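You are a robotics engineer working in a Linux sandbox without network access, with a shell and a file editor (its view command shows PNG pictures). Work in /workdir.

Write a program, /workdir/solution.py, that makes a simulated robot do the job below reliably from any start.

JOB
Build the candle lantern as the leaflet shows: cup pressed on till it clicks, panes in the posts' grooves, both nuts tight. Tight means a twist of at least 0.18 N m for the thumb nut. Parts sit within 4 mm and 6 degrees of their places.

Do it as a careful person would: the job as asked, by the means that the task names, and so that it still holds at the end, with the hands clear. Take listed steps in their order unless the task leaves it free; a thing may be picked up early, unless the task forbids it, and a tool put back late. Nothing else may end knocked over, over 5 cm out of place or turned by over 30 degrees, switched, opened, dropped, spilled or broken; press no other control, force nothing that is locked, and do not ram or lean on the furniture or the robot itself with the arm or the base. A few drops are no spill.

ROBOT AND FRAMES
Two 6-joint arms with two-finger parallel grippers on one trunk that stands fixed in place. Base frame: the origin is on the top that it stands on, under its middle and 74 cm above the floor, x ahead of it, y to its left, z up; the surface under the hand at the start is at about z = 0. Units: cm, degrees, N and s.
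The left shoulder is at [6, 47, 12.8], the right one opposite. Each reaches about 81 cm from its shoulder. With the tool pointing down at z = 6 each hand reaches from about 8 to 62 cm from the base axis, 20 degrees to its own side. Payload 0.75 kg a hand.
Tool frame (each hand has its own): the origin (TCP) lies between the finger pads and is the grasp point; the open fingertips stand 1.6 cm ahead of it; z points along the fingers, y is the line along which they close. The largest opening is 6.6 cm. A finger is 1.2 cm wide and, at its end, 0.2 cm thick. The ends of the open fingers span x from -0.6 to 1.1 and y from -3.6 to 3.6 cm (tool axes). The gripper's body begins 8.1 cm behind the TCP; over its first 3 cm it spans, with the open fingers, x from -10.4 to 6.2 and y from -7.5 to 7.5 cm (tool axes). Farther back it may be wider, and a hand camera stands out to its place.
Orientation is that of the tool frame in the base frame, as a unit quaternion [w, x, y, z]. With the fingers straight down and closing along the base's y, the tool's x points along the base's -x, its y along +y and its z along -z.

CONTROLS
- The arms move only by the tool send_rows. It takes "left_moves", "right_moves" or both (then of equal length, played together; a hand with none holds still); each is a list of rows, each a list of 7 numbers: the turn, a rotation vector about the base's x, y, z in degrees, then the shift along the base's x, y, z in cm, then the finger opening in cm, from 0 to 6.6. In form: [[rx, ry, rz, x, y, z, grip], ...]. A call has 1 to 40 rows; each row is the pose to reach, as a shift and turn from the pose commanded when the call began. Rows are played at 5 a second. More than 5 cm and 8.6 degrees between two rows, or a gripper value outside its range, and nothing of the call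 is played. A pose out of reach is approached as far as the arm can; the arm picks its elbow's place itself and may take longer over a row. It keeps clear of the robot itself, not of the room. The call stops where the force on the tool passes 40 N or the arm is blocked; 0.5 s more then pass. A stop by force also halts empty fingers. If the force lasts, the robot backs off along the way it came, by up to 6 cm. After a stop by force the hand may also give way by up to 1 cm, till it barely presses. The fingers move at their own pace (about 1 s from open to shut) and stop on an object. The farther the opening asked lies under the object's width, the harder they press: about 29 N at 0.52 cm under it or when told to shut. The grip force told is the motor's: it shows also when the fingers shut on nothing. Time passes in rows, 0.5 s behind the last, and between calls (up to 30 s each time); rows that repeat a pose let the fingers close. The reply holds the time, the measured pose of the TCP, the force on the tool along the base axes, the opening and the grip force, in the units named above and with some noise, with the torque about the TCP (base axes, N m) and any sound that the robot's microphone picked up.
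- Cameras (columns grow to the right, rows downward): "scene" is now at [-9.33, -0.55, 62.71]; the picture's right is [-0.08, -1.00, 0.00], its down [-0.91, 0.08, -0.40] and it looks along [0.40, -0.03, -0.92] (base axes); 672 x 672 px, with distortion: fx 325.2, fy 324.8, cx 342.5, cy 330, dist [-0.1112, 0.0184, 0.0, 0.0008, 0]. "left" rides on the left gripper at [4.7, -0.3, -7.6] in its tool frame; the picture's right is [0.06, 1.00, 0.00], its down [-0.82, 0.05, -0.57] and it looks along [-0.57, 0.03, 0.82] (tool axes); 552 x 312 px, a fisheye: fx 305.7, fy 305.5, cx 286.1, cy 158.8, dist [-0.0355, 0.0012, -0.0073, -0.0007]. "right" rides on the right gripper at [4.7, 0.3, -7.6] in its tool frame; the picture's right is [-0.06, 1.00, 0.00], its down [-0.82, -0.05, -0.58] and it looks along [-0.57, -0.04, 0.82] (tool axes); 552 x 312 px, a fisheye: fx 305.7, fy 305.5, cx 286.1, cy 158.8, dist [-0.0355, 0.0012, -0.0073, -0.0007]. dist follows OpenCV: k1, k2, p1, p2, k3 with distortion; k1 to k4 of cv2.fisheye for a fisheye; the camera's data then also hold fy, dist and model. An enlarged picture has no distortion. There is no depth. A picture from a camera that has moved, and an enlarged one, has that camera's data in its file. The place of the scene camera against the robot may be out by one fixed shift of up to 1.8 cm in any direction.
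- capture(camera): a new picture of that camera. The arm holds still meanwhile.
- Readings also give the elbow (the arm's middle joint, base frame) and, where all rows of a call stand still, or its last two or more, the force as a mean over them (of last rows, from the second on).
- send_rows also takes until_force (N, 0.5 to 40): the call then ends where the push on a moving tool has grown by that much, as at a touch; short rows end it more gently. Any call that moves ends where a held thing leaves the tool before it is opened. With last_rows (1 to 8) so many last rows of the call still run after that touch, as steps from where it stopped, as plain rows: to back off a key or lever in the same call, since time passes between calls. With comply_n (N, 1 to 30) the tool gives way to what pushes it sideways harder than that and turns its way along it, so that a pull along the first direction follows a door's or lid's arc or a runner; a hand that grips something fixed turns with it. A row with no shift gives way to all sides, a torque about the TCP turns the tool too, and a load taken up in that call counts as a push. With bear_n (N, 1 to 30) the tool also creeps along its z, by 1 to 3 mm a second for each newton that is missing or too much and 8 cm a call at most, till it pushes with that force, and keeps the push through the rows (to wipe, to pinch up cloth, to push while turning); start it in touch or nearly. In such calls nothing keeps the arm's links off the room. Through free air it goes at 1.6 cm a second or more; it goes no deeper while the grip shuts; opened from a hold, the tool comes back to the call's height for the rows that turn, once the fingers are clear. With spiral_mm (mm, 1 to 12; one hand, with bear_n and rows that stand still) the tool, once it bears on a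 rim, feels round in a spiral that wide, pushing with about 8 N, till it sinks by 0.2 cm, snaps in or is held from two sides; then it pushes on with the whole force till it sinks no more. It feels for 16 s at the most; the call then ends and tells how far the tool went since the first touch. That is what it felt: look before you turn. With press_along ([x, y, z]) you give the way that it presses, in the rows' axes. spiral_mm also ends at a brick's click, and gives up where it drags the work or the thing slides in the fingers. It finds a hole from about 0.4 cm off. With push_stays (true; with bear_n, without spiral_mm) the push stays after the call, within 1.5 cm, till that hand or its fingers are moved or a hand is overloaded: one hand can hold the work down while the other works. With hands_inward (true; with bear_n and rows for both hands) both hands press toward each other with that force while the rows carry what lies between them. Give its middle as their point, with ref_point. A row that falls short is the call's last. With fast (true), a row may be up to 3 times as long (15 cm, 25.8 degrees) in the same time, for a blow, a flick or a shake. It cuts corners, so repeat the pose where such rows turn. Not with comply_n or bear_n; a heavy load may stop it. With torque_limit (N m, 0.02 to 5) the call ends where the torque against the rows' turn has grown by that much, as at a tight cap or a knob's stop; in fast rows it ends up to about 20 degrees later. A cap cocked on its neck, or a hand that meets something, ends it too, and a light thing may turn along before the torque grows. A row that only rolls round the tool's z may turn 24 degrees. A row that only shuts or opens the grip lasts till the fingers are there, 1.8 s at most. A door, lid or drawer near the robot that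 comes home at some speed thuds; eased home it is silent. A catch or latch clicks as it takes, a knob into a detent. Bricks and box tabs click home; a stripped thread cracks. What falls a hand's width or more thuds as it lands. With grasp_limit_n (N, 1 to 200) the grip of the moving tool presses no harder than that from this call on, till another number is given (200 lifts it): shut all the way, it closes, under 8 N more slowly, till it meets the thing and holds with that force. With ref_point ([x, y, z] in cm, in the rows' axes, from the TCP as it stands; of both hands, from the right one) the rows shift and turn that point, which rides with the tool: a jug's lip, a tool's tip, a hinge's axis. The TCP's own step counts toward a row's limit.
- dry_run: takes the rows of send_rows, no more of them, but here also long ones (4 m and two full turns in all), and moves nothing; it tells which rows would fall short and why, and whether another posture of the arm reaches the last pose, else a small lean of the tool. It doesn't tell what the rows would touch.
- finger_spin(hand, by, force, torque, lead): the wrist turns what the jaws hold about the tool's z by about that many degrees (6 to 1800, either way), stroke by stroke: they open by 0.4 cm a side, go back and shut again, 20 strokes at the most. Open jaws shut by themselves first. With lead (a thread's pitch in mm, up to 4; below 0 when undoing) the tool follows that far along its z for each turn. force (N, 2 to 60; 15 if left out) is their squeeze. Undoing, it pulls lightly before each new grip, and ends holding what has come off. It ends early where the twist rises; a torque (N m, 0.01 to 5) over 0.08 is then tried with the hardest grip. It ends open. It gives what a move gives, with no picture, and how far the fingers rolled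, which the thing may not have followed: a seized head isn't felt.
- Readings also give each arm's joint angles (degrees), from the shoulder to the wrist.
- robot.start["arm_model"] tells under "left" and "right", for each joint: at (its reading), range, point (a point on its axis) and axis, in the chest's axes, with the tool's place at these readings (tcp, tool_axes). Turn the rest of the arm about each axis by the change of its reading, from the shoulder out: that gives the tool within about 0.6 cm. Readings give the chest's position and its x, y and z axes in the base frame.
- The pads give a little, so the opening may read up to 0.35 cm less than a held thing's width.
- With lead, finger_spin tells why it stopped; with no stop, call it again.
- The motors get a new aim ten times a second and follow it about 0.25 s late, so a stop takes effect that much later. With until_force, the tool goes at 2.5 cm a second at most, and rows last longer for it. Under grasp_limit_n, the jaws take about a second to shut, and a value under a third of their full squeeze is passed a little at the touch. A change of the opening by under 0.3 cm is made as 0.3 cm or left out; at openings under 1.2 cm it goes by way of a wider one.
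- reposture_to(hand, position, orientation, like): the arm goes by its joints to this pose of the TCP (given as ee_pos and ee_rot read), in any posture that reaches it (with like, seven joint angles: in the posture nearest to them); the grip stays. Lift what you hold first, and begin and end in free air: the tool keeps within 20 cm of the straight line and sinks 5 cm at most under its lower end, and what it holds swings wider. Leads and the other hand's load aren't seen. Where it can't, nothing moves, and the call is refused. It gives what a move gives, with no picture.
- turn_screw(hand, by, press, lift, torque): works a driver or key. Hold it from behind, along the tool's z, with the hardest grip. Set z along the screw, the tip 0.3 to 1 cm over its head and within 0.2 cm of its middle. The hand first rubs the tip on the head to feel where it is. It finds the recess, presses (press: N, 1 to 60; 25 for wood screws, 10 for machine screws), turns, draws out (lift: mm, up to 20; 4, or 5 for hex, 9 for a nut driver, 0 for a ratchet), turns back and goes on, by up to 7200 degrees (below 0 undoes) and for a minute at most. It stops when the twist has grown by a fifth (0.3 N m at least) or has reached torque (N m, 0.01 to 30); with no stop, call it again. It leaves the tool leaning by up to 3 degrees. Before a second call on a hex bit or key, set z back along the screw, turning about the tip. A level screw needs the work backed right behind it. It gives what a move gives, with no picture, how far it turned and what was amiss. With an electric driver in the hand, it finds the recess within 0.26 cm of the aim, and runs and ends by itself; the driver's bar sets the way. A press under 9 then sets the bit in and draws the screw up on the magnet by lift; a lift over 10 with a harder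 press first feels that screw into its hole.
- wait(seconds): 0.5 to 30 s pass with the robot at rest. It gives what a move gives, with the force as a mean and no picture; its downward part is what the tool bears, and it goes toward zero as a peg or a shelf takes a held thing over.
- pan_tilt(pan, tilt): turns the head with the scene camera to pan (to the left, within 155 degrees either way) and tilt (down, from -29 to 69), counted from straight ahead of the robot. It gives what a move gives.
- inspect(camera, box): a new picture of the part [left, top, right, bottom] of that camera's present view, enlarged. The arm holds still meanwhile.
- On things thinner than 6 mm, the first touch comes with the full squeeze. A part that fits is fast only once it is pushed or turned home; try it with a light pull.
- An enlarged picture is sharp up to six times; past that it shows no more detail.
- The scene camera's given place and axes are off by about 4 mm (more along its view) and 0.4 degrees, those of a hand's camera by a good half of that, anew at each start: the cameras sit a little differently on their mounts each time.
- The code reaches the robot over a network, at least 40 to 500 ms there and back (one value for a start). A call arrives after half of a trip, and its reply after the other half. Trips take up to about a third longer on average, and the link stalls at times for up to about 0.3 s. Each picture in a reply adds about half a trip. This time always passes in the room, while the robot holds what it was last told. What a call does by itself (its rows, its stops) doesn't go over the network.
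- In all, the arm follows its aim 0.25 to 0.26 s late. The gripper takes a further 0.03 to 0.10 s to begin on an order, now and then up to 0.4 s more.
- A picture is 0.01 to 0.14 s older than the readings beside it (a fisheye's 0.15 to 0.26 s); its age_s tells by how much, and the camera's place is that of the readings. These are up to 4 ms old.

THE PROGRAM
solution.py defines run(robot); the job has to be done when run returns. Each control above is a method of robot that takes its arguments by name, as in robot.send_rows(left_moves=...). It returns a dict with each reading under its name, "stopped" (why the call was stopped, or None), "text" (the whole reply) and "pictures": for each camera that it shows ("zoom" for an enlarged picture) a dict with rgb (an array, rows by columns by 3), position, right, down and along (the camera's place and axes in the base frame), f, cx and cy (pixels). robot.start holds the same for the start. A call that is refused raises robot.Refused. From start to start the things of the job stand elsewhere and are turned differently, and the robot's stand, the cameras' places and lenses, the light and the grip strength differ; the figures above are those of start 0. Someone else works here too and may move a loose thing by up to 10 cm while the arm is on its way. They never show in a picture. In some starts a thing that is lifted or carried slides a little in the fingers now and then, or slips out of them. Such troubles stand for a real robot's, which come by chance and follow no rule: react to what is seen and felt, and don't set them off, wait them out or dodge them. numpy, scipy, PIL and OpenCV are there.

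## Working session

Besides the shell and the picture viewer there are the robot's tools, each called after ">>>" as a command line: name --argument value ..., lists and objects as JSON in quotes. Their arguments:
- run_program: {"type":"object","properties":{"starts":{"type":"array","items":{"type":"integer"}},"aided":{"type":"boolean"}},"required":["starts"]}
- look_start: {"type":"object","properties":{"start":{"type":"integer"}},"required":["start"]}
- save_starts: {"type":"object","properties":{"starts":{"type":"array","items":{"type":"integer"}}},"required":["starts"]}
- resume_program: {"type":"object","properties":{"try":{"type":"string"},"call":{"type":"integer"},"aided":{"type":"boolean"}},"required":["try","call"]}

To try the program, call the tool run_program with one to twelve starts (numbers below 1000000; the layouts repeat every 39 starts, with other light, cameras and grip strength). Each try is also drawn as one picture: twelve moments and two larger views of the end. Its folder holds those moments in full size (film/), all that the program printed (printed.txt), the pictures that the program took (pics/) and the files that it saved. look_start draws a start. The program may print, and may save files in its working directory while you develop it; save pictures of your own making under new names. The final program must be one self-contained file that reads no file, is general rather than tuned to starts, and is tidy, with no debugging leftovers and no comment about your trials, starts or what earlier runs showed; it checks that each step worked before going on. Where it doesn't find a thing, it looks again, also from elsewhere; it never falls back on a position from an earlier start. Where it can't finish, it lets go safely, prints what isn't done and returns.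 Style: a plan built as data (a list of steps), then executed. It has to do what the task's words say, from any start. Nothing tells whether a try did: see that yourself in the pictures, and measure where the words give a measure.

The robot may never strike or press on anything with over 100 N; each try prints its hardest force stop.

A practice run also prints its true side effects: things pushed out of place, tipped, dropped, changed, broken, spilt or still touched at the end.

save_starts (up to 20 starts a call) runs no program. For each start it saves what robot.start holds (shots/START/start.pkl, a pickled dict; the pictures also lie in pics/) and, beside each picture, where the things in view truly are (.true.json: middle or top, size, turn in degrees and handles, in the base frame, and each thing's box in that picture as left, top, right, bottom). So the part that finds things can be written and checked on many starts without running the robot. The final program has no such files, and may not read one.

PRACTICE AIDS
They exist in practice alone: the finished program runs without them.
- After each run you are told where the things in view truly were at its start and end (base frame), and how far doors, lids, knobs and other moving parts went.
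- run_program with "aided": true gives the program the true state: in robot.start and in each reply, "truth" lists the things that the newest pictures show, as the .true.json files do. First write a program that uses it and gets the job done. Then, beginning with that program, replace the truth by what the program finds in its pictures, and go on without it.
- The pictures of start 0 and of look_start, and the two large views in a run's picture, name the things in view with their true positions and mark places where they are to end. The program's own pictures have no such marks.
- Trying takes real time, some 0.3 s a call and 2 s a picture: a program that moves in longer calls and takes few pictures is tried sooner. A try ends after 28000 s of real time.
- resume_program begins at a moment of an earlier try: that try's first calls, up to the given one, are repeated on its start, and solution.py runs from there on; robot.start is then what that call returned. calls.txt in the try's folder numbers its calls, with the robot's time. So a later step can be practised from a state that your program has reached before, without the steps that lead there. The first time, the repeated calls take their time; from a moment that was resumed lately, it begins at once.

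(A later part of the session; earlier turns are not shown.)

```bash
cd /workdir && cat src/l_flat.py src/h_sight.py
```

```text
# ---------------------------------------------------------------- raising a pane that lies flat

PLATE = Shape().box(PANE / 2, 4.15, 0, 0.32)  # a pane that lies along x
ON_PLATE = pose((-PANE / 2, 0, 0.16), np.c_[Y, Z, X])
TIPS = np.array([0.35, 0, 1.6])               # between the fingertips, in the tool's frame
SPREAD = 4.4                                  # the opening in which the fingertips drag or push a pane
ANGLES = (0, 0, 0, 0, 0.7, 1.6, 3.2, 5.5, 9, 15, 21, 27, 33, 28, 38, 32, 44)  # of a pane as its edge is lifted


def fingertips(place, heading, tilt=0.0):
    return pose(place, hand_down(heading, tilt)) @ pose(-TIPS)


def plate_of(part):
    """Where a pane that lies down is, seen from above."""
    along = part.pose[:3, 2]
    return flat(*apply(part.pose, PANE / 2 * Z)[:2], np.degrees(np.arctan2(along[1], along[0])))


class Raiser:
    """A pane is too wide to be gripped where it lies, so it is dragged to its rack and tipped up against that."""

    def __init__(self, shop, part):
        self.shop, self.part, self.arm, self.rig = shop, part, shop.glazier(), shop.rig
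        self.without = [part, *shop.arm_bodies()]

    def room(self, plate):
        """How near the pane comes to anything at a pose."""
        things = [thing for thing in self.shop.things if thing not in self.without]
        return min(gap(PLATE, plate, thing.shape, thing.pose) for thing in things) if self.shop.sight.over_table(plate[:3, 3], 8) else 0

    def best_track(self, tracks):
        """Of some lists of poses for the tool, the first along which the hand has room; or None."""
        space = self.shop.space(self.arm, self.without, opening=SPREAD)
        for tools in tracks:
            tools = [shifted(tools[0], 2.5 * Z), *tools]
            postures = [space.linkage.solve(tool) for tool in tools]
            if (all(joints is not None for joints in postures) and np.abs(np.diff(postures, axis=0)).max() < 30
                    and all(space.clearance(joints, table=False) > 0.7 for joints in postures)):
                return tools[1:]
        return None

    def checked(self, plates, holds, force):
        """A move of the pane through poses, as its end, the tool's poses and the force down; None if there is no room."""
        least = min(self.room(plates[0]) - 0.05, 0.7)
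        tools = all(self.room(plate) > least for plate in plates[::-1]) and self.best_track(holds)
        return (plates[-1], tools, force) if tools else None

    def drag(self, start, shift):
        """The fingertips press on the pane's middle; that shifts it, but does not turn it."""
        plates = straight(start, shifted(start, shift), 1.0)
        return self.checked(plates, ([plate @ fingertips(0.32 * Z, heading, tilt) for plate in plates]
                                     for tilt in (0, 20, -20) for heading in range(0, 360, 45)), 9.0)

    def swing(self, start, end, turn):
        """The fingertips push a long edge near one end; that turns the pane about a point beyond its other end."""
        side = end * np.sign(turn)
        plates = [start @ flat(-12.5 * end, 0, angle) @ flat(12.5 * end, 0) for angle in np.linspace(0, turn, 12)]
        track = [start @ flat(0, -1.3 * side), *plates]
        return self.checked(plates, ([plate @ fingertips((3.4 * end, -4.7 * side, 0), heading) for plate in track]
                                     for heading in (90, -90)), 0.0)

    def arc(self, wall):
        """The tool's poses as one fingertip pushes the pane to a wall, lifts it, and gets under it to a grip."""
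        def track(tilt, side):
            axes, finger = rot(-tilt * Y) @ hand_down(90 * side), TIPS + side * SPREAD / 2 * Y
            places = [(-PANE - spare, 0, 0.06) for spare in (2.7, 1.8, 0.9, 0.2)]
            places += [rot(angle * Y) @ (-PANE, 0, 0.06) - 0.25 * np.sin(np.radians(angle)) * X for angle in ANGLES]
            places += [rot(angle * Y) @ (1.4 - PANE, 0, 0) for angle in np.linspace(20, 79 - tilt, 6)]
            foot = wall @ pose((-0.16, 0, 0), axes @ hand_down(0).T)
            return [wall @ pose(place, axes) @ pose(-finger) for place in places] + [foot @ GLASS.grips(0)[0]]

        return self.best_track(track(tilt, side) for tilt in (17, 27) for side in (1, -1))

    def walls(self):
        """Poses at the foot of the rack's sides, with x into it, at which the pane can be tipped up."""
        rack = self.shop.pane_rack
        sides = [flat(0, 0, turn) @ flat(-5.2, along) for turn in (0, 180) for along in (0, -5.5, 5.5)]
        walls = [rack.pose @ side for side in sides + [flat(0, 0, turn) @ flat(-10.0, 0) for turn in (90, 270)]]
        return [wall for wall in walls if self.room(wall @ flat(-PANE / 2 - 1.2, 0)) > 0.8 and self.arc(wall)]

    def route(self):
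        """The fewest moves that bring the pane square in front of a wall, and that wall; or None."""
        walls, start = self.walls(), plate_of(self.part)
        queue, seen = [(start, [])], set()
        for plate, moves in islice(queue, 400 * bool(walls)):
            turns = [wrap(yaw_of(wall) - yaw_of(plate), 180) for wall in walls]
            for wall in sorted((wall for wall, turn in zip(walls, turns) if abs(turn) < 10),
                               key=lambda wall: length((wall - plate)[:2, 3])):
                shift = apply(wall, (-PANE / 2 - 1.3, 0, 0)) - plate[:3, 3]
                last = [self.drag(plate, shift)] if length(shift) > 0.7 else []
                if all(last):
                    return moves + last, wall
            options = [self.swing(plate, end, turn) for end in (1, -1)
                       for turn in {round(np.clip(turn, -45, 45)) for turn in turns if abs(turn) >= 10}]
            options += [self.drag(plate, span * rot(heading * Z) @ X) for span in (3.5, 8) for heading in range(0, 360, 45)
                        if (tuple(np.rint((plate[:2, 3] + span * rot(heading * Z)[:2, 0]) / 2.5)), round(yaw_of(plate))) not in seen]
            for move in filter(None, options):
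                key = tuple(np.rint(move[0][:2, 3] / 2.5)), round(yaw_of(move[0]))
                if key not in seen:
                    seen.add(key)
                    queue.append((move[0], moves + [move]))
        return None

    def clear_route(self):
        """A route, with the small parts moved out of it where it cannot go round them."""
        shop, found = self.shop, self.route()
        if not found:
            loose = [part for part in shop.parts() if movable(part)]
            self.without += loose
            found = self.route()
            if not found:
                raise Trouble("there is no room to raise the pane")
            stops = [plate_of(self.part), *[move[0] for move in found[0]], found[1] @ flat(-PANE / 2, 0)]
            plates = [plate for leg in pairwise(stops) for plate in straight(*leg, 3.0)]
            for part in loose:
                if min(gap(BASE.shape.block_around, plate, part.shape, part.pose) for plate in plates) < 0.5:
                    shop.shift(part, self.arm, [*plates, shop.base.pose])
            del self.without[-len(loose):]
        return found

    def touch(self, tool):
        """Bring the fingertips down at a pose till they touch; gives how much higher that is."""
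        self.arm.opening = SPREAD
        self.shop.hover(self.arm, [shifted(tool, rise * Z) for rise in (4, 2.5)])
        self.rig.slide(self.arm, shifted(tool, 1.0 * Z))
        self.rig.settle(self.arm, shifted(tool, 0.8 * Z), TIPS, 0.2)
        return self.rig.creep(self.arm, shifted(tool, -0.9 * Z), TIPS) - 0.9

    def lift_off(self):
        self.rig.slide(self.arm, shifted(self.arm.hand.pose, 3 * Z))

    def skim(self, tools):
        """Lead the fingertips through poses just over the table; gives how much higher than thought that is."""
        rise, bands = self.touch(tools[0]), self.arm.play.bands
        for tool in tools:
            self.rig.slide(self.arm, shifted(tool, (rise + 0.15) * Z))
            self.arm.play.bands = bands
            log('   skim', offset(shifted(tool, (rise + 0.15) * Z), self.arm.hand.pose), self.arm.force)
        return rise

    def make(self, end, tools, force):
        if force:
            rise = self.touch(tools[0]) + 0.05
            pull = 0.12 * unit((tools[-1] - tools[0])[:3, 3]) - Z
            for tool in (tools[0], tools[-1]):
                self.rig.bear(self.arm, shifted(tool, rise * Z), force * pull, 1.0)
        else:
            rise = self.skim(tools)
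        log('MOVE', force, rise, offset(tools[-1], self.arm.hand.pose), self.arm.force)
        self.lift_off()
        self.part.pose = end @ ON_PLATE

    def lift_edge(self, wall, tools, rise):
        """Press one fingertip low on the pane's edge and lift that by friction, till the finger slips under it."""
        arm, aside, ahead, force = self.arm, np.zeros(3), 0.0, 1.0
        tip = TIPS - np.sign(tools[0][2, 1]) * SPREAD / 2 * Y
        for tool, angle in zip(tools, ANGLES):
            inward = wall[:3, :3] @ rot(angle * Y) @ X
            force += angle == 0 and arm.squeeze < 5
            tool, aside = shifted(tool, rise * Z + ahead * inward), aside - (aside @ inward) * inward
            self.rig.bear(arm, shifted(tool, aside), force * inward - 0.7 * (angle < 2) * Z, 0.06 + angle / 70)
            miss = apply(tool, tip) - apply(arm.hand.pose, tip)
            log('ARC', angle, miss, 'radial %.2f ahead %.2f' % (miss @ inward, ahead), aside, force, arm.force, arm.squeeze)
            if miss @ inward < -0.5 and angle:
                return
            aside, ahead = aside + 0.4 * miss, ahead + min(0.07 - miss @ inward, 0.2)
        raise Trouble("the finger does not get under the pane")

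    def tip_up(self, wall):
        """Tip the pane up against a wall, and grip it."""
        tools = self.arc(wall)
        self.lift_edge(wall, tools[4:], self.skim(tools[:4]) + 0.03)
        height = self.arm.hand.place[2]
        for tool in tools[4 + len(ANGLES):-1]:
            if tool[2, 3] > height:
                self.rig.slide(self.arm, tool)
        self.rig.slide(self.arm, tools[-1], 0.8)
        spy(0)
        grip = GLASS.grips(0)[0]
        self.part.pose = tools[-1] @ inv(grip)
        self.shop.close_on(self.arm, self.part, grip)


# ---------------------------------------------------------------- looking

def on_table(body, shift, turn):
    """A thing that stands flat may be out along the table and about the vertical only."""
    return Loose(body, (shift, shift, 0), (0, 0, 0 if body.kind.round and abs(body.pose[2, 2]) > 0.9 else turn))


def outline_points(bodies):
    return np.vstack([apply(body.pose, body.shape.cloud[::3]) for body in bodies])


class Sight:
    """Takes pictures, and corrects the poses of things, hands and cameras by them."""

    GOOD = 0.5  # the least quality of a fit that is believed

    def __init__(self, rig, things):
        self.rig, self.things = rig, things
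        pictures = rig.robot.start["pictures"]
        self.lenses = {name: Lens(pictures[name]) for name in ("scene", "left", "right")}
        self.head = Body("scene camera", None, camera_pose(pictures["scene"]))
        self.table = None

    def view(self, arm=None, points=None):
        """A picture from an arm's camera, or else the scene camera; enlarged around points where they are given."""
        name, camera = (arm.side, arm.camera) if arm else ("scene", self.head)
        if points is None:
            picture = self.rig.robot.capture(camera=name)["pictures"][name]
        else:
            lens = self.lenses[name]
            pixels = lens.project(apply(inv(camera.pose), points))
            low, high = pixels.min(0), pixels.max(0)
            side = int(np.clip((high - low).max() + 24, lens.size.max() / 6, lens.size.min()))
            corner = np.clip((low + high - side) / 2, 0, lens.size - side).astype(int)
            box = [*corner.tolist(), *(corner + side).tolist()]
            picture = self.rig.robot.inspect(camera=name, box=box)["pictures"]["zoom"]
        if arm:
            arm.stand(arm.linkage.sharpen(arm.joints, camera_pose(picture) @ inv(arm.mount)))
        return View(picture, camera)

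    def turn_head(self, pan, tilt):
        self.rig.note(self.rig.robot.pan_tilt(pan=pan, tilt=tilt))
        self.head.pose = camera_pose(self.rig.robot.capture(camera="scene")["pictures"]["scene"])

    def screens(self):
        return [thing for thing in self.things if thing.name != "mast"]

    def measure(self, arm, views, bodies, loose, least=GOOD, rest=0.0):
        """Fit bodies to the views, with the arm's hand loose too.

        A fit that is poorer than least for the first body, or than rest for the others, changes nothing and gives None.
        """
        if arm:
            loose = [Loose(arm.hand, doubt=arm.linkage.expect(arm.joints)), *loose]
        fit = Fit(views, bodies, loose, self.screens()).search()
        if fit.quality(bodies[0]) < least or fit.quality(*bodies[1:]) < rest:
            for item in loose:
                item.undo()
            return None
        if arm:
            root = loose[0].root
            arm.linkage.learn(arm.joints, arm.hand.pose, root @ fit.doubt[:6, :6] @ root.T)
            arm.stand(arm.joints)
        return fit

    def likeliest(self, views, part, places, loosen):
        """Of some poses that a part may have on its parent, take the one that fits best; gives its quality."""
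        ranked = []
        for part.local in places:
            ranked.append((Fit(views, [part], [loosen()], self.screens()).search(600, 2).quality(), part.local))
        quality, part.local = max(ranked, key=lambda item: item[0])
        return quality

    def find_fingers(self, arm, views):
        """Correct the place of a hand's camera by where it sees the open fingers."""
        fingers = Body("fingers", finger_outline(), parent=arm.hand)
        arm.camera.local = arm.mount
        return Fit(views, [fingers], [Loose(arm.camera, 0.2, 0.25)]).search().quality()

    def find_table(self, view):
        """Note the table's outline, and the leaflet that stands on it."""
        rim = view.on_level(view.patch(view.tint("grey", self.things)), 0)
        self.table = cv2.convexHull(rim[:, :2].astype(np.float32))
        sheet = view.patch(view.tint("white", self.things))
        if len(sheet) > 200:
            left, right = view.on_level([sheet[np.argmax(sheet @ way)] for way in ((-1, 1), (1, 1))], 0)
            yaw = np.degrees(np.arctan2(right[0] - left[0], left[1] - right[1]))
            self.things.append(Body("leaflet", leaflet_shape(), flat(*(left + right)[:2] / 2, yaw)))

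    def over_table(self, place, margin=0.0):
        return cv2.pointPolygonTest(self.table, (float(place[0]), float(place[1])), True) > margin

    def guesses(self, view, kind, lean, count=14):
        """Poses at which a kind of thing, at a lean, fills a patch of its colour that nothing known accounts for."""
        covered, tint = view.cover(self.things), view.tint(kind.tint, self.things)
        free = tint & ~covered
        fill = np.where(covered, 0.3, tint)
        period, stance = 360 if lean % 180 else kind.period, kind.resting(rot(lean * Y))
        yaws = [0] if period == 15 else np.arange(-period / 2, period / 2, 15 if lean else 6)
        cloud = apply(stance, kind.shape.cloud)[:, :2]
        middle, half = (cloud.max(0) + cloud.min(0)) / 2, np.ptp(cloud, axis=0) / 2
        step = np.clip(half.max() / 6, 0.5, 2.0) * (0.5 if kind is STRAP else 1)
        places = np.mgrid[-12:72:step, -70:70:step, 0:1].reshape(3, -1).T
        places = places[view.shows(places) & np.array([self.over_table(place, 2.0) for place in places])]
        rim = oblong(*half + 0.9, 0.8, *middle)
        rim = np.concatenate(np.linspace(rim, np.roll(rim, 1, 0), 6, endpoint=False))
        found = []
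        for yaw in yaws:
            inner, outer = apply(flat(0, 0, yaw) @ stance, kind.shape.filling), apply(flat(0, 0, yaw), rim)
            likely = places[view.read(free, places[:, None] + inner[:6]).sum(1) > 1]
            in_front = 0.1 + ((likely - view.camera.place)[:, :2] @ outer[:, :2].T < 0)
            scores = (view.read(fill, likely[:, None] + inner).mean(1)
                      - np.sum(view.read(free, likely[:, None] + outer) * in_front, 1) / in_front.sum(1))
            found += [(scores[k], *likely[k, :2], yaw) for k in np.argsort(-scores)[:300] if scores[k] > 0.45]
        frames, standing = [], [thing for thing in self.things if isinstance(thing, Part)]
        for score, x, y, yaw in sorted(found, reverse=True):
            frame = flat(x, y, yaw)
            if any(length((x, y) - other[:2, 3]) < 2.2 and abs(wrap(yaw - yaw_of(other), period)) < 15 + lean / 9
                   for _, other in frames):
                continue
            if (all(self.over_table(point) for point in apply(frame, oblong(*half, 0, *middle)))
                    and all(gap(kind.shape, frame @ stance, thing.shape, thing.pose) > -1.0 for thing in standing)):
                frames.append((score, frame))
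                if len(frames) == count:
                    break
        return [(score, frame @ stance) for score, frame in frames]

    def find(self, arm, view, bodies, leans):
        """Look in a view for a part and what rides on it; a small one is made sure of in an enlarged picture."""
        part, before, found = bodies[0], bodies[0].pose, []
        for lean in leans:
            ranked = []
            for score, frame in self.guesses(view, part.kind, lean):
                turns = 0 if lean else round((yaw_of(before) - yaw_of(frame)) / part.kind.period)
                part.pose = frame @ flat(0, 0, turns * part.kind.period)
                quality = Fit([view], bodies, [on_table(part, 0.8, 3 + lean / 15)], self.screens()).search(800, 2).quality()
                if quality > 0.42:
                    log(part.name, lean, round(score, 2), round(quality, 2), part.place[:2], yaw_of(part.pose).round())
                    ranked.append((quality + score / 2, part.pose))
                if quality > 0.8:
                    break
            for _, part.pose in sorted(ranked, key=lambda item: -item[0])[:4 if lean % 180 else 2]:
                if part.kind in LARGE:
                    return True
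                close = self.view(arm, outline_points(bodies))
                quality = Fit([close], bodies, [on_table(part, 0.4, 1.5 + lean / 15)], self.screens()).search().quality()
                log('   close', part.name, lean, round(quality, 2), part.place[:2])
                if quality > self.GOOD:
                    found.append((quality, part.pose))
                if quality > 0.8:
                    break
        part.pose = max(found, key=lambda item: item[0], default=(0, before))[1]
        return bool(found)

    def still_there(self, view, bodies):
        """Whether a view bears out a part where it stood, or hides it."""
        loose = on_table(bodies[0], 0.3, 1.0)
        fit = Fit([view], bodies, [loose], self.screens()).search(500, 2)
        shown = np.mean(view.shows(outline_points(bodies), set(self.screens()) - set(bodies)))
        log('still', bodies[0].name, round(fit.quality(), 2), round(shown, 2), loose.strain()[:2] * 0.3)
        if shown < 0.5 or length(loose.strain()) < 1:
            loose.undo()
        return shown < 0.5 or fit.quality() > 0.45

    def find_head(self, anchors):
        """Correct the scene camera's height and lean by how the large things stand on the table."""
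        views = [self.view(None, outline_points([anchor])) for anchor in anchors]
        for _ in range(3):
            loose = [Loose(self.head, (0, 0, 0.8), (0.5, 0.5, 0)), *[on_table(anchor, 1, 1) for anchor in anchors]]
            fit = Fit(views, anchors, loose, self.screens()).refine((6, 4, 3, 2, 1.5, 1))
        return fit.quality()

    def find_grooves(self, view, post):
        """Of a post's four ways round, take the one whose grooves the picture shows; gives whether that is news."""
        first, shown = post.local, []
        for turn in range(0, 360, 90):
            post.local = first @ flat(0, 0, turn)
            fit = Fit([view], [post], [Loose(post, 0.05, 0.5)], self.screens()).refine((2, 1.5, 1))
            shown.append(fit.support[post] - 0.35 * fit.seen[post])
        post.local = first @ flat(0, 0, 90 * np.argmax(shown))
        log('grooves', np.array(shown), yaw_of(post.pose))
        return np.argmax(shown) > 0
```

```bash
cd /workdir && cat src/f_arm.py src/g_plan.py; cat x1.py harness.py edit1.py
```

```text
# ---------------------------------------------------------------- moving the arms

class Trouble(Exception):
    """A step did not go as it should; it may be tried again."""


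class Play:
    """The dead bands of an arm's joints: how far an aim must lead its joint before friction lets it go."""

    HALF = np.array([0.17, 0.8, 0.38, 0.18, 0.26, 0.15])
    SCATTER = np.array([0.06, 0.15, 0.15, 0.08, 0.13, 0.1])

    def __init__(self):
        self.bands = np.c_[np.zeros(6), self.HALF]  # middle and half width
        self.doubt = np.array([np.diag([1.0, 0.1]) * half**2 for half in self.HALF])

    def lead(self, way):
        return self.bands[:, 0] + way * self.bands[:, 1]

    def learn(self, way, short, travel):
        """Take in how far the joints, last moving that way, have stopped short."""
        growth = np.c_[self.SCATTER**2 * (0.15 + travel / 2), self.HALF**2 * travel / 2000]
        doubt = self.doubt + growth[:, None] * np.eye(2)
        row = np.c_[np.ones(6), way]
        spread = np.einsum("jab,jb->ja", doubt, row)
        gain = np.abs(way)[:, None] * spread / (np.sum(spread * row, 1) + self.SCATTER**2)[:, None]
        self.bands = self.bands + gain * short[:, None]
        self.bands[:, 1] = self.bands[:, 1].clip(0.3 * self.HALF, 2 * self.HALF)
        self.doubt = doubt - gain[:, :, None] * spread[:, None]


class Arm:
    """One arm: where it is, what it was told, and what it holds."""

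    def __init__(self, start, side):
        self.side, self.linkage, self.play = side, Linkage(start, side), Play()
        self.hand = Body(side + " hand")
        self.limbs = [Body(side + " limb", limb_shape(3.2, span)) for span in self.linkage.lengths[:2]]
        self.pedestal = Body(side + " pedestal", pedestal_shape(), flat(*self.linkage.shoulder[:2]))
        self.note(start)
        self.mount = inv(self.linkage.told(self.joints)) @ camera_pose(start["pictures"][side])
        self.camera = Body(side + " camera", None, self.mount, self.hand)
        self.aim, self.way = self.joints, np.zeros(6)
        self.opening, self.held = WIDE, None
        self.failed = []  # poses of the tool at which a grip has not come about

    def note(self, reply):
        self.width, self.squeeze = reply[self.side + "_grip_width"], reply[self.side + "_grip_force"]
        self.force = np.array(reply[self.side + "_ft_force"])
        self.moment = np.array(reply[self.side + "_moment"])
        self.hand.shape = hand_shape(round(self.width, 1))
        self.stand(self.linkage.read(reply, self.side))

    def stand(self, joints):
        self.joints = joints
        self.hand.pose = self.linkage.real(joints)
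        for limb, frame in zip(self.limbs, self.linkage.limb_poses(joints)):
            limb.pose = frame

    def aims(self, path):
        """Aims that lead the joints along a path: they go to the middle of the joints' play, then ahead of the joints."""
        at, aims = self.joints, []
        self.way = np.zeros(6)
        for joints in (at, *path):
            self.way, at = (self.way + (joints - at) / 0.06).clip(-1, 1), joints
            aims.append(joints + self.play.lead(self.way))
        return aims

    def rows(self, aims, openings=None):
        origin = self.linkage.told(self.aim)
        return [[*np.roll(offset(self.linkage.told(aim), origin), 3).tolist(), opening]
                for aim, opening in zip(aims, openings or [self.opening] * len(aims))]

    def line(self, goal, start=None):
        """Joint angles along the straight way to goal, or None where a part of it is out of reach."""
        start = self.hand.pose if start is None else start
        step = offset(goal, start)
        count = int(max(length(step[:3]) / 1.5, length(step[3:]) / 5)) + 1
        path = [self.linkage.solve(moved(start, step * k / count), self.linkage.STRETCH + 0.5)
                for k in range(1, count + 1)]
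        return None if any(joints is None for joints in path) else path


def spread(paths, stride):
    """Paths that are played together ({arm: postures}) in steps of stride cm at most, without their starts."""
    dense = {arm: [] for arm in paths}
    for legs in zip(*map(pairwise, paths.values())):
        count = max(arm.linkage.rows_for(*leg, stride) for arm, leg in zip(paths, legs))
        for arm, leg in zip(paths, legs):
            dense[arm] += list(np.linspace(*leg, count + 1)[1:])
    return dense


class Rig:
    """The robot's controls, with both arms kept track of."""

    def __init__(self, robot):
        self.robot = robot
        self.left, self.right = self.arms = [Arm(robot.start, side) for side in ("left", "right")]
        self.heard = ""

    def note(self, reply):
        for arm in self.arms:
            arm.note(reply)
        self.heard += "".join(line for line in reply["text"].splitlines() if line.startswith("heard"))
        return reply

    def send(self, aims, openings=None, **options):
        """Give the arms their aims ({arm: joint angles}), one a row."""
        moves = {arm.side + "_moves": arm.rows(path, openings) for arm, path in aims.items()}
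        reply = self.note(self.robot.send_rows(**moves, **options))
        for arm, path in aims.items():
            arm.aim = path[-1]
            if reply["stopped"] or "out of reach" in reply["text"]:
                arm.aim, arm.way = arm.joints, np.zeros(6)
        return reply["stopped"]

    def drive(self, paths, stride=3.0, **options):
        """Lead arms together along their paths, at about stride cm a row; gives why they stopped, if they did."""
        paths = spread({arm: [arm.joints, *path] for arm, path in paths.items()}, stride)
        total = max(map(len, paths.values()))
        for first in range(0, total, 28):
            legs = {arm: [arm.joints, *path[first:first + 28]] for arm, path in paths.items()}
            aims = spread({arm: [arm.aim, *arm.aims(leg[1:])] for arm, leg in legs.items()}, 4.1)
            rest = 2 * (first + 28 >= total)
            stopped = self.send({arm: path + path[-1:] * rest for arm, path in aims.items()}, **options)
            if stopped:
                return stopped
            for arm, leg in legs.items():
                arm.play.learn(arm.way, leg[-1] - arm.joints, length(leg[-1] - leg[0]))
        return None

    def travel(self, paths, stride=3.0):
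        if self.drive(paths, stride):
            raise Trouble("a move was cut short")

    def grip(self, arms, opening, **options):
        for arm in arms:
            arm.opening = opening
        self.drive({arm: [arm.joints] for arm in arms}, **options)

    def ease(self, arm):
        """Take the aims to the middle of the joints' play, so that the arm neither pushes nor drifts when shaken."""
        self.drive({arm: [arm.joints]})

    def roll(self, arm, moves, **options):
        """Roll the tool and work the fingers, and leave the other joints be; moves are (turn, opening), one a row."""
        turns, openings = zip(*moves)
        arm.opening = openings[-1]
        return self.send({arm: [arm.aim + turn * np.eye(6)[5] for turn in np.cumsum(turns)]}, openings, **options)

    def push(self, arm, joints, force):
        """From a posture in touch with something, push straight down on it with about a force."""
        lead = arm.linkage.give(joints, -force * Z)
        aim = joints + arm.play.lead((lead * Linkage.STIFFNESS).clip(-1, 1)) + lead
        return self.send({arm: spread({arm: [arm.aim, aim]}, 0.5)[arm] + [aim] * 3})

    def bear(self, arm, goal, force, stride):
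        """Lead the tool straight to goal while it pushes with about a force."""
        path = arm.line(goal)
        if path is None:
            raise Trouble(f"the {arm.side} hand does not reach")
        self.lean(arm, path, force, stride)

    def lean(self, arm, path, force, stride):
        """Lead an arm through postures while its tool pushes with about a force."""
        aims = [aim + arm.linkage.give(joints, force) for aim, joints in zip(arm.aims(path)[1:], path)]
        aims = spread({arm: [arm.aim, *aims]}, stride)[arm] + aims[-1:] * 2
        if any(self.send({arm: aims[first:first + 40]}) for first in range(0, len(aims), 40)):
            raise Trouble("a push was cut short")

    def rub(self, arm, goal, radius, force):
        """Lead the tool twice round a small circle about goal, while it bears down with about a force."""
        circle = ring(radius, 0, sides=12)
        path = [arm.linkage.solve(shifted(goal, shift), 60) for shift in (*circle, *circle[::-1], 0 * Z)]
        if any(joints is None for joints in path):
            raise Trouble(f"the {arm.side} hand does not reach")
        self.lean(arm, path, -force * Z, 1.0)

    def slide(self, arm, goal, stride=1.5):
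        """Take the tool straight to goal."""
        path = arm.line(goal)
        if path is None:
            raise Trouble(f"the {arm.side} hand does not reach")
        self.travel({arm: path}, stride)

    def nudge(self, arm, goal, point, shift):
        """Shift a point of the tool, and take back a part of the tool's turn from goal."""
        at = arm.hand.pose @ pose(point)
        turn = offset(goal, at)[3:]
        roll = (turn @ at[:3, 2]) * at[:3, 2]
        turn = turn * (length(turn - roll) > 0.5) + roll * (length(turn - roll) <= 0.5) * (length(roll) > 0.12)
        self.slide(arm, moved(at, np.r_[shift, 0.6 * turn]) @ pose(-np.asarray(point)))

    def settle(self, arm, goal, point=(0, 0, 0), within=0.08, tries=6):
        """Correct until a point of the tool is where it belongs at goal."""
        for _ in range(tries):
            miss = apply(goal, point) - apply(arm.hand.pose, point)
            if length(miss * [1, 1, 0.4]) < within:
                break
            self.nudge(arm, goal, point, miss)

    def creep(self, arm, goal, point=(0, 0, 0), step=0.3, push=7.0, way=-Z):
        """Go along way to goal in small steps, or till the resistance has grown by push; gives the way left."""
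        free, bands, stalls = [], arm.play.bands, 0
        while True:
            before = apply(arm.hand.pose, point)
            miss = apply(goal, point) - before
            left = miss @ way
            if stalls > push / 3 or (stalls and free and -arm.force @ way > np.median(free) + push):
                arm.play.bands = bands
                return left
            if left < 0.1:
                return left
            ahead = np.clip(left, 0.15, step)
            self.nudge(arm, goal, point, (stalls == 0) * 0.8 * (miss - left * way) + ahead * way)
            if (apply(arm.hand.pose, point) - before) @ way > 0.45 * ahead:
                free.append(-arm.force @ way)
                bands, stalls = arm.play.bands, 0
            else:
                stalls += 1


# ---------------------------------------------------------------- free space

def box_around(shape, frame):
    middle, half = shape.bounds
    return np.r_[apply(frame, middle), np.abs(frame[:3, :3]) @ half]


class Space:
    """Where one arm may go among the things as they stand, with a load that may slide down by sag."""

    def __init__(self, arm, things, opening=None, sag=0.0):
        self.arm, self.linkage = arm, arm.linkage
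        riding = [thing for thing in things if thing is arm.held]
        self.load = [(thing.shape, thing.local @ pose(-drop * Z)) for thing in riding for drop in {0.0, sag}]
        self.hand = arm.hand.shape if opening is None else hand_shape(round(opening, 1))
        self.fixed = [(thing.shape, thing.pose) for thing in things if thing not in (*riding, arm.hand, *arm.limbs)]
        self.boxes = np.array([box_around(*item) for item in self.fixed])
        self.own = np.array([thing is arm.pedestal for thing in things if thing not in (*riding, arm.hand, *arm.limbs)])

    def distance(self, shape, frame, skip=False):
        box = box_around(shape, frame)
        near = np.all(np.abs(self.boxes[:, :3] - box[:3]) < self.boxes[:, 3:] + box[3:] + FAR, 1) & ~np.array(skip)
        return min([FAR] + [gap(shape, frame, *self.fixed[k]) for k in np.flatnonzero(near)])

    def clearance(self, joints, table=True):
        """How near the arm and its load come to anything, up to FAR."""
        if joints is None:
            return -FAR
        tool = self.linkage.real(joints)
        moving = [(self.hand, tool), *[(shape, tool @ local) for shape, local in self.load]]
        result = min(self.distance(shape, frame) for shape, frame in moving)
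        for limb, frame in zip(self.arm.limbs, self.linkage.limb_poses(joints)):
            result = min(result, self.distance(limb.shape, frame, self.own) - 0.5)
        if table:
            result = min(result, *[apply(frame, shape.cloud)[:, 2].min() for shape, frame in moving])
        return result

    def open_between(self, start, end, margin):
        count = self.linkage.rows_for(start, end, 1.6)
        shares = np.arange(1, count + 1) / (count + 1)
        order = np.argsort(np.arange(count) * 0.618 % 1)
        return all(self.clearance(start + (end - start) * share) >= margin for share in shares[order])

    def column(self, joints, way):
        """A posture and those beyond it along a way, as far as the arm can go without coming nearer to things."""
        nodes, tool, room = [joints], self.linkage.real(joints), self.clearance(joints)
        least = min(room, 1.0) - (1.0 if room < 0 and way is Z else 0.15)
        for rise in (1.5, 3, 5, 7.5, 10, 13, 16, 20) if way is Z else (1.5, 3, 5):
            above = self.linkage.solve(shifted(tool, rise * way))
            if (tool[2, 3] + rise * way[2] > 38 or self.clearance(above) < least or abs(above[5] - joints[5]) > 45
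                    or not self.open_between(nodes[-1], above, least)):
                break
            nodes.append(above)
        return nodes

    def way_out(self, joints):
        """Postures that lead into the open: straight up or, where the arm cannot rise, aslant."""
        upward = self.column(joints, Z)
        if self.clearance(upward[-1]) > 0.6 or self.clearance(joints) < -0.2:
            return upward
        ways = [unit(rot(heading * Z) @ X + slope * Z) for slope in (1, 0.1) for heading in range(0, 360, 30)]
        return max([upward, *(self.column(joints, way) for way in ways)], key=lambda nodes: self.clearance(nodes[-1]))

    def span(self, path):
        places = [np.r_[self.linkage.told(joints)[:3, 3], joints[3:] / 8] for joints in path]
        return length(np.diff(places, axis=0)).sum()

    def stopover(self, start, target, random):
        """A posture near start, rather toward target, with the fingers pointing much the same way; or None."""
        joints = start + (target - start) * random.choice([0, random.random()])
        step = random.normal((0, -4, 0, 0, 0, 0), (10, 10, 14, 0, 7, 20)) * random.choice([0.4, 1.0])
        joints = joints + step - step[1:3].sum() * np.eye(6)[4]
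        tools = [self.linkage.told(posture) for posture in (joints, start, target)]
        places, leans = np.abs([tool[:3, 3] for tool in tools]), [180 - lean_of(tool) for tool in tools]
        if (self.linkage.allowed(joints) and self.linkage.joints_told(tools[0], self.linkage.STRETCH) is not None
                and np.all(places[0] < np.max([*places[1:], (50, 48, 38)], 0)) and leans[0] < max(20, *leans[1:])):
            return joints
        return None

    def route(self, goal):
        """Postures that lead from where the arm is to the goal posture, as clear of everything as may be."""
        random, ends = np.random.default_rng(0), (self.arm.joints, goal)
        columns = [self.way_out(joints) for joints in ends]
        for margin, tries in ((2.3, 120), (1.7, 250), (1.1, 500), (0.5, 700)):
            trees = [[column[:k + 1] for k, joints in enumerate(column) if self.clearance(joints) > margin]
                     for column in columns]
            pairs = sorted(product(*trees), key=lambda pair: self.span(pair[0] + pair[1][::-1]))
            for attempt in range(tries if pairs else 0):
                for there, back in pairs:
                    if self.open_between(there[-1], back[-1], margin):
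                        return self.straighten(there + back[::-1], margin)
                side, pairs = attempt % 2, []
                branch = trees[side][random.integers(len(trees[side]))]
                joints = self.stopover(branch[-1], ends[1 - side], random)
                if self.clearance(joints) > margin and self.open_between(branch[-1], joints, margin):
                    trees[side].append(branch + [joints])
                    nearest = sorted(trees[1 - side], key=lambda other: length((other[-1] - joints)[:3]))[:3]
                    pairs = [(trees[side][-1], other)[::1 - 2 * side] for other in nearest]
        raise Trouble(f"the {self.arm.side} arm has no free way")

    def straighten(self, path, margin):
        """Leave out the postures that a path can do without, and its start."""
        roomy, kept = [self.clearance(joints) > margin for joints in path], [0]
        while kept[-1] < len(path) - 1:
            at = kept[-1]
            kept.append(next(k for k in range(len(path) - 1, at, -1) if k == at + 1 or (
                roomy[at] and roomy[k] and self.open_between(path[at], path[k], margin))))
        return [path[k] for k in kept[1:]]
from harness import *
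import harness as H
def torque_lead(arm,joints,force):
    return np.degrees(arm.linkage.jacobian(joints)[:3]).T@force/100/Linkage.STIFFNESS
def bear(rig,arm,tools,forces,rest=2):
    path=[arm.linkage.solve(t,59.5) for t in tools]
    aims=[a+torque_lead(arm,j,np.asarray(f,float)) for a,j,f in zip(arm.aims(path)[1:],path,forces)]
    aims=spread({arm:[arm.aim,*aims]},2.0)[arm]
    r=rig.send({arm:aims+aims[-1:]*rest})
    log('   bear',len(aims),'miss',offset(tools[-1],arm.hand.pose),'F',arm.force,r)
    return r
def tips(place,heading):
    return pose(place,hand_down(heading))@pose((-0.35,0,-1.6))
def truth_pane(b):
    R[0].capture(camera='scene')
    t=[t for t in R[0].truth if 'pane' in t['name'] and 'rack' not in t['name'] and np.hypot(t['centre'][0]-16.4,t['centre'][1]+6)>6.5]
    log('   TRUTH',[(k['centre'],k['yaw'],k['tilt'],k['foot_top_z']) for k in t]); return t
def snap(b,arm,name):
    v=b.sight.view(arm); z=b.sight.view(None,apply(arm.hand.pose,oblong(9,9,0)))
    mont([v.rgb,z.rgb],2,name+'.jpg'); return v,z
def drop(b,kind,rng,rows=None):
    """dev: take a part, start toward the middle and let go"""
    parts=[p for p in b.spare(kind) if not p.home]; rng.shuffle(parts)
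    for part in parts:
        way=b.way(part,part.pose,tilts=TILTS)
        if way: break
    else: return None
    b.pick(way); arm=way.arm
    space=b.space(arm); joints=None
    for x,y in ((22,-6 if arm is b.right else 8),(24,-12 if arm is b.right else 14),(26,-20 if arm is b.right else 22)):
        for z in (26,23,29):
            j=arm.linkage.solve(pose((x,y,z),hand_down(bearing_of(arm,np.array([x,y,0.])))))
            if joints is None and space.clearance(j)>1.2: joints=j
    path=spread({arm:[arm.joints,*space.route(joints)]},3.5)[arm]
    n=min(rows if rows is not None else int(rng.integers(0,8)),len(path)-2)
    path=path[:n+2] if n else [arm.joints]*2
    aims=spread({arm:[arm.aim,*arm.aims(path)]},4.1)[arm]; aims+=aims[-1:]*4
    arm.opening=part.kind.opening
    b.rig.send({arm:aims},[0.0]*max(len(aims)-7,0)+[arm.opening]*min(7,len(aims)))
    b.forget(part); part.attach(None); arm.held=None
    log('DROPPED',part.name,n,part.place)
    b.back_off(arm)
    return part
def true_near(part):
    c=apply(part.pose,part.shape.bounds[0])
    ts=[t for t in R[0].truth or [] if part.name in t['name'] and 'rack' not in t['name']]
    t=min(ts,key=lambda t:length(t['centre']-c),default=None)
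    return t and (t['centre'],t['yaw'],t['tilt'],'err %.2f'%length(t['centre']-c),'lean %.0f'%lean_of(part.pose))
def true_astray():
    return [(t['name'][-6:],t['centre'],t['tilt']) for t in R[0].truth or [] if t['tilt']>3]
def dump_views(b,arm,views,part):
    for v in views: v._maps={}
    with open('hunt_%d.pkl'%R[0].n,'wb') as f: Pk(f).dump((b,arm,[(v.rgb,v.lens,v.camera) for v in views],part,R[0].truth))
"""dev only: logging, checkpoints, truth"""
from dev import *
import dev,os,traceback
LOG=open('log.txt','w') if not os.getcwd().rstrip('/').endswith('workdir') else sys.stdout
class Counted:
    def __init__(s,robot,n=0): s.__dict__.update(r=robot,n=n,truth=None,last=None,t=0,pic=None)
    def __getattr__(s,k):
        a=getattr(s.r,k)
        if k in('start','Refused'): return a
        def f(**kw):
            s.__dict__['n']+=1; r=a(**kw); s.__dict__['last']=r
            if r.get('truth'):
                s.__dict__['truth']=r['truth']
                if k in('capture','inspect'): print(json.dumps([s.n,[(t['name'],t['centre'],t['yaw'],t['tilt'],t['foot_top_z']) for t in r['truth']]]),file=open('truth.txt','a'))
            if 't' in r: s.__dict__['t']=r['t']
            if 'left_grip_width' in r: print(s.n,r['t'],k,len(kw.get('left_moves') or kw.get('right_moves') or []),*[x for a in('left','right') if a+'_moves' in kw for x in(a[0],r[a+'_ee_pos'],r[a+'_grip_width'],r[a+'_grip_force'],r[a+'_ft_force'],r[a+'_moment'],kw[a+'_moves'][-1][-1])],int(time.time()),file=open('raw.txt','a'))
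            if r.get('stopped'): log('STOPPED',r['stopped'])
            extra=[l for l in r['text'].split('\n') if not l.startswith(('stops so far','t:','left_','right_','chest','head pan','left joints allow','right joints allow','taken','truth'))] if k not in('capture','inspect') else []
            if extra: log('EXTRA',extra,[k for k in r if not k.startswith(('left_','right_','chest','head')) and k not in('t','text','pictures','stopped','truth')])
            return r
        return f
R=[None]; LAST={}
def log(*a):
    print('[%d %.0fs]'%((R[0].n,R[0].t) if R[0] else (0,0)),*a,file=LOG,flush=True)
dev.log=log
def fmt(T): return '(%.2f %.2f %.2f y%.1f l%.1f)'%(*T[:3,3],yaw_of(T),lean_of(T))
_measure=Sight.measure
def measure(self,arm,views,bodies,loose,*a,**k):
    t=time.process_time(); h0=arm.hand.pose if arm else None; fits=[]
    _undo=Loose.undo; shots=[]
    def draw():
        if not shots: shots.append([overlay(v,bodies,self.screens()) for v in views])
    def undo(s): draw(); _undo(s)
    _q=Fit.quality
    def q(s,*b): fits[:]=[s]; return _q(s,*b)
    Loose.undo=undo; Fit.quality=q
    try: f=_measure(self,arm,views,bodies,loose,*a,**k)
    finally: Loose.undo=_undo; Fit.quality=_q
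    draw(); os.makedirs('ov',exist_ok=True); mont(shots[0],len(views),'ov/%04d.jpg'%R[0].n)
    log('look',arm.side[0] if arm else '-','OK' if f else 'FAIL',' '.join('%s %.2f/%d'%(b.name[:6],fits[0].quality(b),fits[0].seen[b]) for b in bodies[:4]),'| hand',offset(arm.hand.pose,h0) if arm else '',
        *['| %s %s'%(l.body.name,offset(l.frame(),(l.first if l.body.parent is None else l.body.parent.pose@l.first)@l.pivot)) for l in loose[:2]],'%.1fs'%(time.process_time()-t))
    return f
Sight.measure=measure
def wrap_robot(robot,n=0): R[0]=Counted(robot,n); return R[0]
KINDS={k.name:k for k in list(globals().values()) if isinstance(k,Kind)}
class Pk(pickle.Pickler):
    def persistent_id(s,o):
        if isinstance(o,Kind): return ('kind',o.name)
        if isinstance(o,Counted): return ('robot','')
        if isinstance(o,Shape):
            for k in KINDS.values():
                if k.shape is o: return ('shape',k.name)
        if isinstance(o,Seat): return ('seat',o.name)
def seats_of(plan):
    out={}
    for step in plan:
        for a in step[2:]:
            for s in a if isinstance(a,list) else [a]:
                if isinstance(s,Seat): out[s.name]=s
    return out
def save(b,plan,number,tag=''):
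    with open('state_%d.pkl'%R[0].n,'wb') as f: Pk(f).dump((b,{n:(s.part,s.turn) for n,s in seats_of(plan).items()},plan[number][0],R[0].n))
    log('=====',plan[number][0],tag,'cpu %.0f'%time.process_time(),'rss',__import__('resource').getrusage(0).ru_maxrss//1024,time.strftime('%H:%M'))
def load(robot,path):
    plan=make_plan(); seats=seats_of(plan); c=wrap_robot(robot) if robot else None
    class Up(pickle.Unpickler):
        def persistent_load(s,p): return {'kind':lambda:KINDS[p[1]],'shape':lambda:KINDS[p[1]].shape,'robot':lambda:c,'seat':lambda:seats[p[1]]}[p[0]]()
    b,st,name,n=Up(open('/workdir/runs/'+path,'rb')).load()
    for k,(part,turn) in st.items(): seats[k].part,seats[k].turn=part,turn
    if robot:
        c.__dict__['n']=n
        for a in b.arms:
            if a.side+'_ee_pos' in robot.start: assert np.abs(a.linkage.read(robot.start,a.side)-a.joints).max()<1,'wrong call'
    if os.path.exists('/workdir/upgrade.py'): exec(open('/workdir/upgrade.py').read(),{**globals(),'b':b,'plan':plan})
    return b,plan,[s[0] for s in plan].index(name)
def show_truth(*names):
    for t in R[0].truth or []:
        if any(n in t['name'] for n in names): log('   truth',t['name'],t['centre'],t['yaw'],t['tilt'],t['foot_top_z'])
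_nudge=Rig.nudge
VERBOSE=[0]
def nudge(self,arm,goal,point,shift):
    b=apply(arm.hand.pose,point); _nudge(self,arm,goal,point,shift); a=apply(arm.hand.pose,point)
    if VERBOSE[0]: log('   nudge',shift,'gone',a-b,'miss',apply(goal,point)-a,offset(goal,arm.hand.pose)[3:],'F',arm.force)
Rig.nudge=nudge
def _print(*a): log('PRINT',*a); print(*a)
dev.print=_print
def main(robot,path=None,until=None,strict=False):
    if path: b,plan,first=load(robot,path)
    else: b,plan,first=Builder(wrap_robot(robot)),make_plan(),0
    for number,step in list(enumerate(plan))[first:]:
        save(b,plan,number)
        LAST.update(seats=seats_of(plan),plan=plan)
        if until and step[0].startswith(until): LAST['until']=1; return b
        if step[0]=='press the cup on':
            for p in b.parts(): log('   map',p.name,fmt(p.pose))
        try: ok=carry_out(b,step,*([1] if strict else []))
        except Exception: log(traceback.format_exc()); raise
        if not ok:
            if not strict: carry_out(b,("let go",Builder.give_up),2)
            print('not done:',step[0]); return b
    log('BUILT'); print('built in %.0f s'%R[0].t); return b
NAMES={'lantern base':BASE,'beeswax candle':CANDLE,'corner post':CORNER_POST,'glass pane':GLASS,'top frame':TOP_FRAME,'copper hood':HOOD,'strap handle':STRAP,'candle cup':CUP,'thumb nut':NUT}
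import re
def sub(path, old, new, count=1):
    s=open('src/'+path).read()
    assert s.count(old)>=1,(path,old[:60])
    assert count!=1 or s.count(old)==1,(path,old[:60],s.count(old))
    open('src/'+path,'w').write(s.replace(old,new))
def between(path, start, end, new):
    s=open('src/'+path).read()
    assert s.count(start)==1,(path,start,s.count(start))
    a=s.index(start); b=s.index(end,a+len(start)) if end else len(s)
    open('src/'+path,'w').write(s[:a]+new+s[b:])
```

```bash
cd /workdir && cat t40.py && cat src/e_kin.py | sed -n 1,149p
```

```text
from x1 import *
import dev
def load_hunt(f):
    plan=make_plan(); seats=seats_of(plan)
    class Up(pickle.Unpickler):
        def persistent_load(s,p): return {'kind':lambda:KINDS[p[1]],'shape':lambda:KINDS[p[1]].shape,'robot':lambda:None,'seat':lambda:seats[p[1]]}[p[0]]()
    b,arm,vs,part,truth=Up(open(f,'rb')).load()
    views=[]
    for rgb,lens,cam in vs:
        v=View({'rgb':rgb,'f':1,'cx':0,'cy':0},cam); v.lens=lens; views.append(v)
    return b,arm,views,part,truth
if __name__=='__main__':
    files=[f for a in sys.argv[2:] for f in sorted(glob.glob('runs/061_start%s.pkl'%a.replace(':','/hunt_')))]
    ims=[]
    for f in files:
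        b,arm,views,part,truth=load_hunt(f); t=time.time()
        if sys.argv[1]=='q': dev.log=lambda *a:None
        h=Hunt(b.sight,views,part); b.sight.measure=lambda *a,**k:H._measure(b.sight,*a,**k)
        ok=h.find(arm); c=apply(part.pose,part.shape.bounds[0])
        ts=[t for t in truth if part.name in t['name'] and 'rack' not in t['name']]; tr=min(ts,key=lambda t:length(t['centre']-c))
        print(f[14:],part.name,ok,c,'lean %.0f'%lean_of(part.pose),'| true',tr['centre'],tr['tilt'],'err %.2f'%length(tr['centre']-c),'%.1fs'%(time.time()-t))
        for v,l in zip(views,h.layers):
            o=overlay(v,[part],b.sight.screens())
            ims+=[cv2.resize(o,None,fx=400/o.shape[0],fy=400/o.shape[0]),cv2.resize(np.repeat((l*255).astype(np.uint8)[...,None],3,2),None,fx=200/o.shape[0],fy=200/o.shape[0])]
    if sys.argv[1]!='q':
        rows=[np.hstack([np.pad(i,((0,400-i.shape[0]),(0,0),(0,0))) for i in ims[k:k+4]]) for k in range(0,len(ims),4)]
        cv2.imwrite('o.jpg',np.vstack(rows)[...,::-1])


# ---------------------------------------------------------------- an arm's geometry

def quaternion_pose(place, quaternion):
    return pose(place, Rotation.from_quat(np.roll(quaternion, -1)).as_matrix())


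class Linkage:
    """Waist, shoulder, elbow, forearm roll, wrist and tool roll, with the errors of their readings."""

    STRETCH = 59.0  # farthest that the wrist is taken from the shoulder
    STIFFNESS = np.array([0.75, 4.6, 4.0, 0.17, 0.65, 0.17])  # N m for each degree that an aim leads its joint
    DRIFT = np.r_[[0.06] * 3, [0.15] * 3]  # what the model of the errors leaves unexplained

    def __init__(self, start, side):
        model, used = start["arm_model"][side], [0, 1, 3, 4, 5, 6]
        points = np.array(model["point"]) + start["chest position"]
        mirror = np.sign(model["axis"][0][2])
        self.signs = np.array([mirror, 1, 1, mirror, 1, mirror])
        self.used = used
        self.limits = np.array(model["range"])[used]
        self.shoulder = points[1]
        upper = points[3] - points[1]
        self.lengths = length(np.array([upper, points[5] - points[3], model["tcp"] - np.array(model["point"][5])]))
        outward = np.cross(model["axis"][1], Z)
        self.bend = np.degrees(np.arctan2(upper @ outward, upper[2])) - model["at"][1]
        # errors: six joint zeros, four sags, the shoulder's pose, the tool's pose, the drift
        self.errors = np.zeros(28)
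        self.doubt = np.diag(np.r_[1.0, 1.0, 1.0, 2.5, 2.5, 3.5, [0.6] * 4, 1.0, 1.0, 0.2, [0.5] * 3,
                                   [0.06] * 3, [0.4] * 3, self.DRIFT]**2)
        self.last_look, self.middle = None, (None, None)

    def chain(self, joints):
        """The tool's pose, and a point on each joint's axis and that axis."""
        waist = rot(joints[0] * Z)
        elbow = self.shoulder + waist @ rot((joints[1] + self.bend) * Y)[:, 2] * self.lengths[0]
        forearm = waist @ rot((joints[1] + joints[2]) * Y)
        wrist = elbow + forearm[:, 2] * self.lengths[1]
        rolled = forearm @ rot(joints[3] * Z)
        tool = rolled @ rot(joints[4] * Y) @ rot(joints[5] * Z)
        points = np.array([self.shoulder, self.shoulder, elbow, wrist, wrist, wrist])
        axes = np.array([Z, waist[:, 1], waist[:, 1], forearm[:, 2], rolled[:, 1], tool[:, 2]])
        return pose(wrist + tool[:, 2] * self.lengths[2], tool), points, axes

    def told(self, joints):
        """The pose that the robot reports at these joint angles."""
        return self.chain(joints)[0]

    def limb_poses(self, joints):
        """Poses of the upper arm and the forearm, with z along them."""
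        _, points, axes = self.chain(joints)
        ways = unit(np.diff(points[1:4], axis=0))
        return [pose(point, np.c_[np.cross(axes[1], way), axes[1], way]) for point, way in zip(points[1:3], ways)]

    def rows_for(self, start, end, stride):
        """How many rows the way between two postures takes."""
        steps = [self.jacobian(joints) @ (end - start) for joints in (start, (start + end) / 2, end)]
        return int(max(max(length(step[:3]), length(step[3:]) / 2) for step in steps) / stride) + 1

    def jacobian(self, joints):
        tool, points, axes = self.chain(joints)
        return np.vstack([np.radians(np.cross(axes, tool[:3, 3] - points)).T, axes.T])

    def give(self, joints, force):
        """How far the aims must lead the joints for the tool to push with a force."""
        return force @ np.degrees(self.jacobian(joints)[:3]) / 100 / self.STIFFNESS

    def real(self, joints, errors=None):
        """Where the tool really is at these joint angles."""
        errors = self.errors if errors is None else errors
        load = np.degrees(self.jacobian(joints)[2]) / 50
        tool = self.told(joints + errors[:6] + load * np.r_[0, errors[6:10], 0])
        stand = pose(self.shoulder)
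        return moved(moved(stand, errors[10:16]) @ inv(stand) @ tool @ moved(np.eye(4), errors[16:22]), errors[22:])

    def sensitivity(self, joints):
        now = self.real(joints)
        return np.array([offset(self.real(joints, self.errors + 0.01 * step), now) for step in np.eye(28)]).T * 100

    def expect(self, joints):
        """Get ready for a look from these joint angles; gives the covariance of the tool's pose."""
        travel = 99.0 if self.last_look is None else length(joints - self.last_look)
        keep = np.r_[np.ones(22), np.full(6, 0.9 * np.exp(-travel / 15))]
        self.errors *= keep
        self.doubt = self.doubt * np.outer(keep, keep) + np.diag(np.r_[np.zeros(22), self.DRIFT**2] * (1 - keep**2))
        self.last_look = joints
        rows = self.sensitivity(joints)
        return rows @ self.doubt @ rows.T

    def learn(self, joints, seen, doubt):
        """Take in the tool's pose, and its covariance, as a look has corrected them."""
        rows = self.sensitivity(joints)
        before = rows @ self.doubt @ rows.T
        gain = self.doubt @ rows.T @ np.linalg.inv(before)
        self.doubt = self.doubt - gain @ (before - doubt) @ gain.T
        for _ in range(2):
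            self.errors = self.errors + gain @ offset(seen, self.real(joints))

    def joints_told(self, goal, stretch=None):
        """Joint angles at which the robot reports this pose, or None where it is out of reach."""
        wrist = goal[:3, 3] - goal[:3, 2] * self.lengths[2] - self.shoulder
        span, (upper, fore, _) = length(wrist), self.lengths
        if not 8 < span < (stretch or upper + fore):
            return None
        waist = np.degrees(np.arctan2(wrist[1], wrist[0]))
        slope = np.degrees(np.arctan2(length(wrist[:2]), wrist[2]))
        first = slope - np.degrees(np.arccos((upper**2 + span**2 - fore**2) / (2 * upper * span))) - self.bend
        second = slope + np.degrees(np.arccos((fore**2 + span**2 - upper**2) / (2 * fore * span)))
        rest = (rot(waist * Z) @ rot(second * Y)).T @ goal[:3, :3]
        wrist_angles = np.degrees([np.arctan2(rest[1, 2], rest[0, 2]), np.arccos(np.clip(rest[2, 2], -1, 1)),
                                   np.arctan2(rest[2, 1], -rest[2, 0])])
        return np.r_[waist, first, second - first, wrist_angles]

    def allowed(self, joints, spare=4.0):
        return (joints is not None and np.all(joints > self.limits[:, 0] + spare)
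                and np.all(joints < self.limits[:, 1] - spare) and abs(joints[3]) < 110 and joints[4] > 12)

    def solve(self, goal, stretch=STRETCH):
        """Joint angles that really put the tool at goal, or None."""
        joints = self.joints_told(goal)
        for _ in range(3):
            if joints is None:
                return None
            told = goal @ inv(self.real(joints)) @ self.told(joints)
            joints = self.joints_told(told)
        if joints is None or self.joints_told(told, stretch) is None:
            return None
        return joints if self.allowed(joints) else None

    def stretch(self, points):
        """How far the wrist is from the shoulder when the fingers point straight down at points near the middle."""
        key = self.errors.tobytes()
        if key != self.middle[0]:
            joints = np.array([-75 * np.sign(self.shoulder[1]), 45, 30, 0, 105, 0])
            real = self.real(joints)
            self.middle = key, self.chain(joints)[1][3] - real[:3, 3] + (real[:3, 2] + Z) * self.lengths[2]
        return length(points + self.middle[1] - self.shoulder)

    def sharpen(self, joints, reported):
        """Joint angles near the given ones that agree with a reported pose."""
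        scale = np.r_[[1 / 0.007] * 3, [1 / 0.04] * 3]
        rows = np.vstack([self.jacobian(joints) * scale[:, None], np.eye(6) / 0.1])
        gaps = np.r_[offset(reported, self.told(joints)) * scale, np.zeros(6)]
        return joints + np.linalg.lstsq(rows, gaps, rcond=None)[0]

    def read(self, reply, side):
        joints = np.array(reply[side + "_joint angles"])[self.used] * self.signs
        return self.sharpen(joints, quaternion_pose(reply[side + "_ee_pos"], reply[side + "_ee_rot"]))
```

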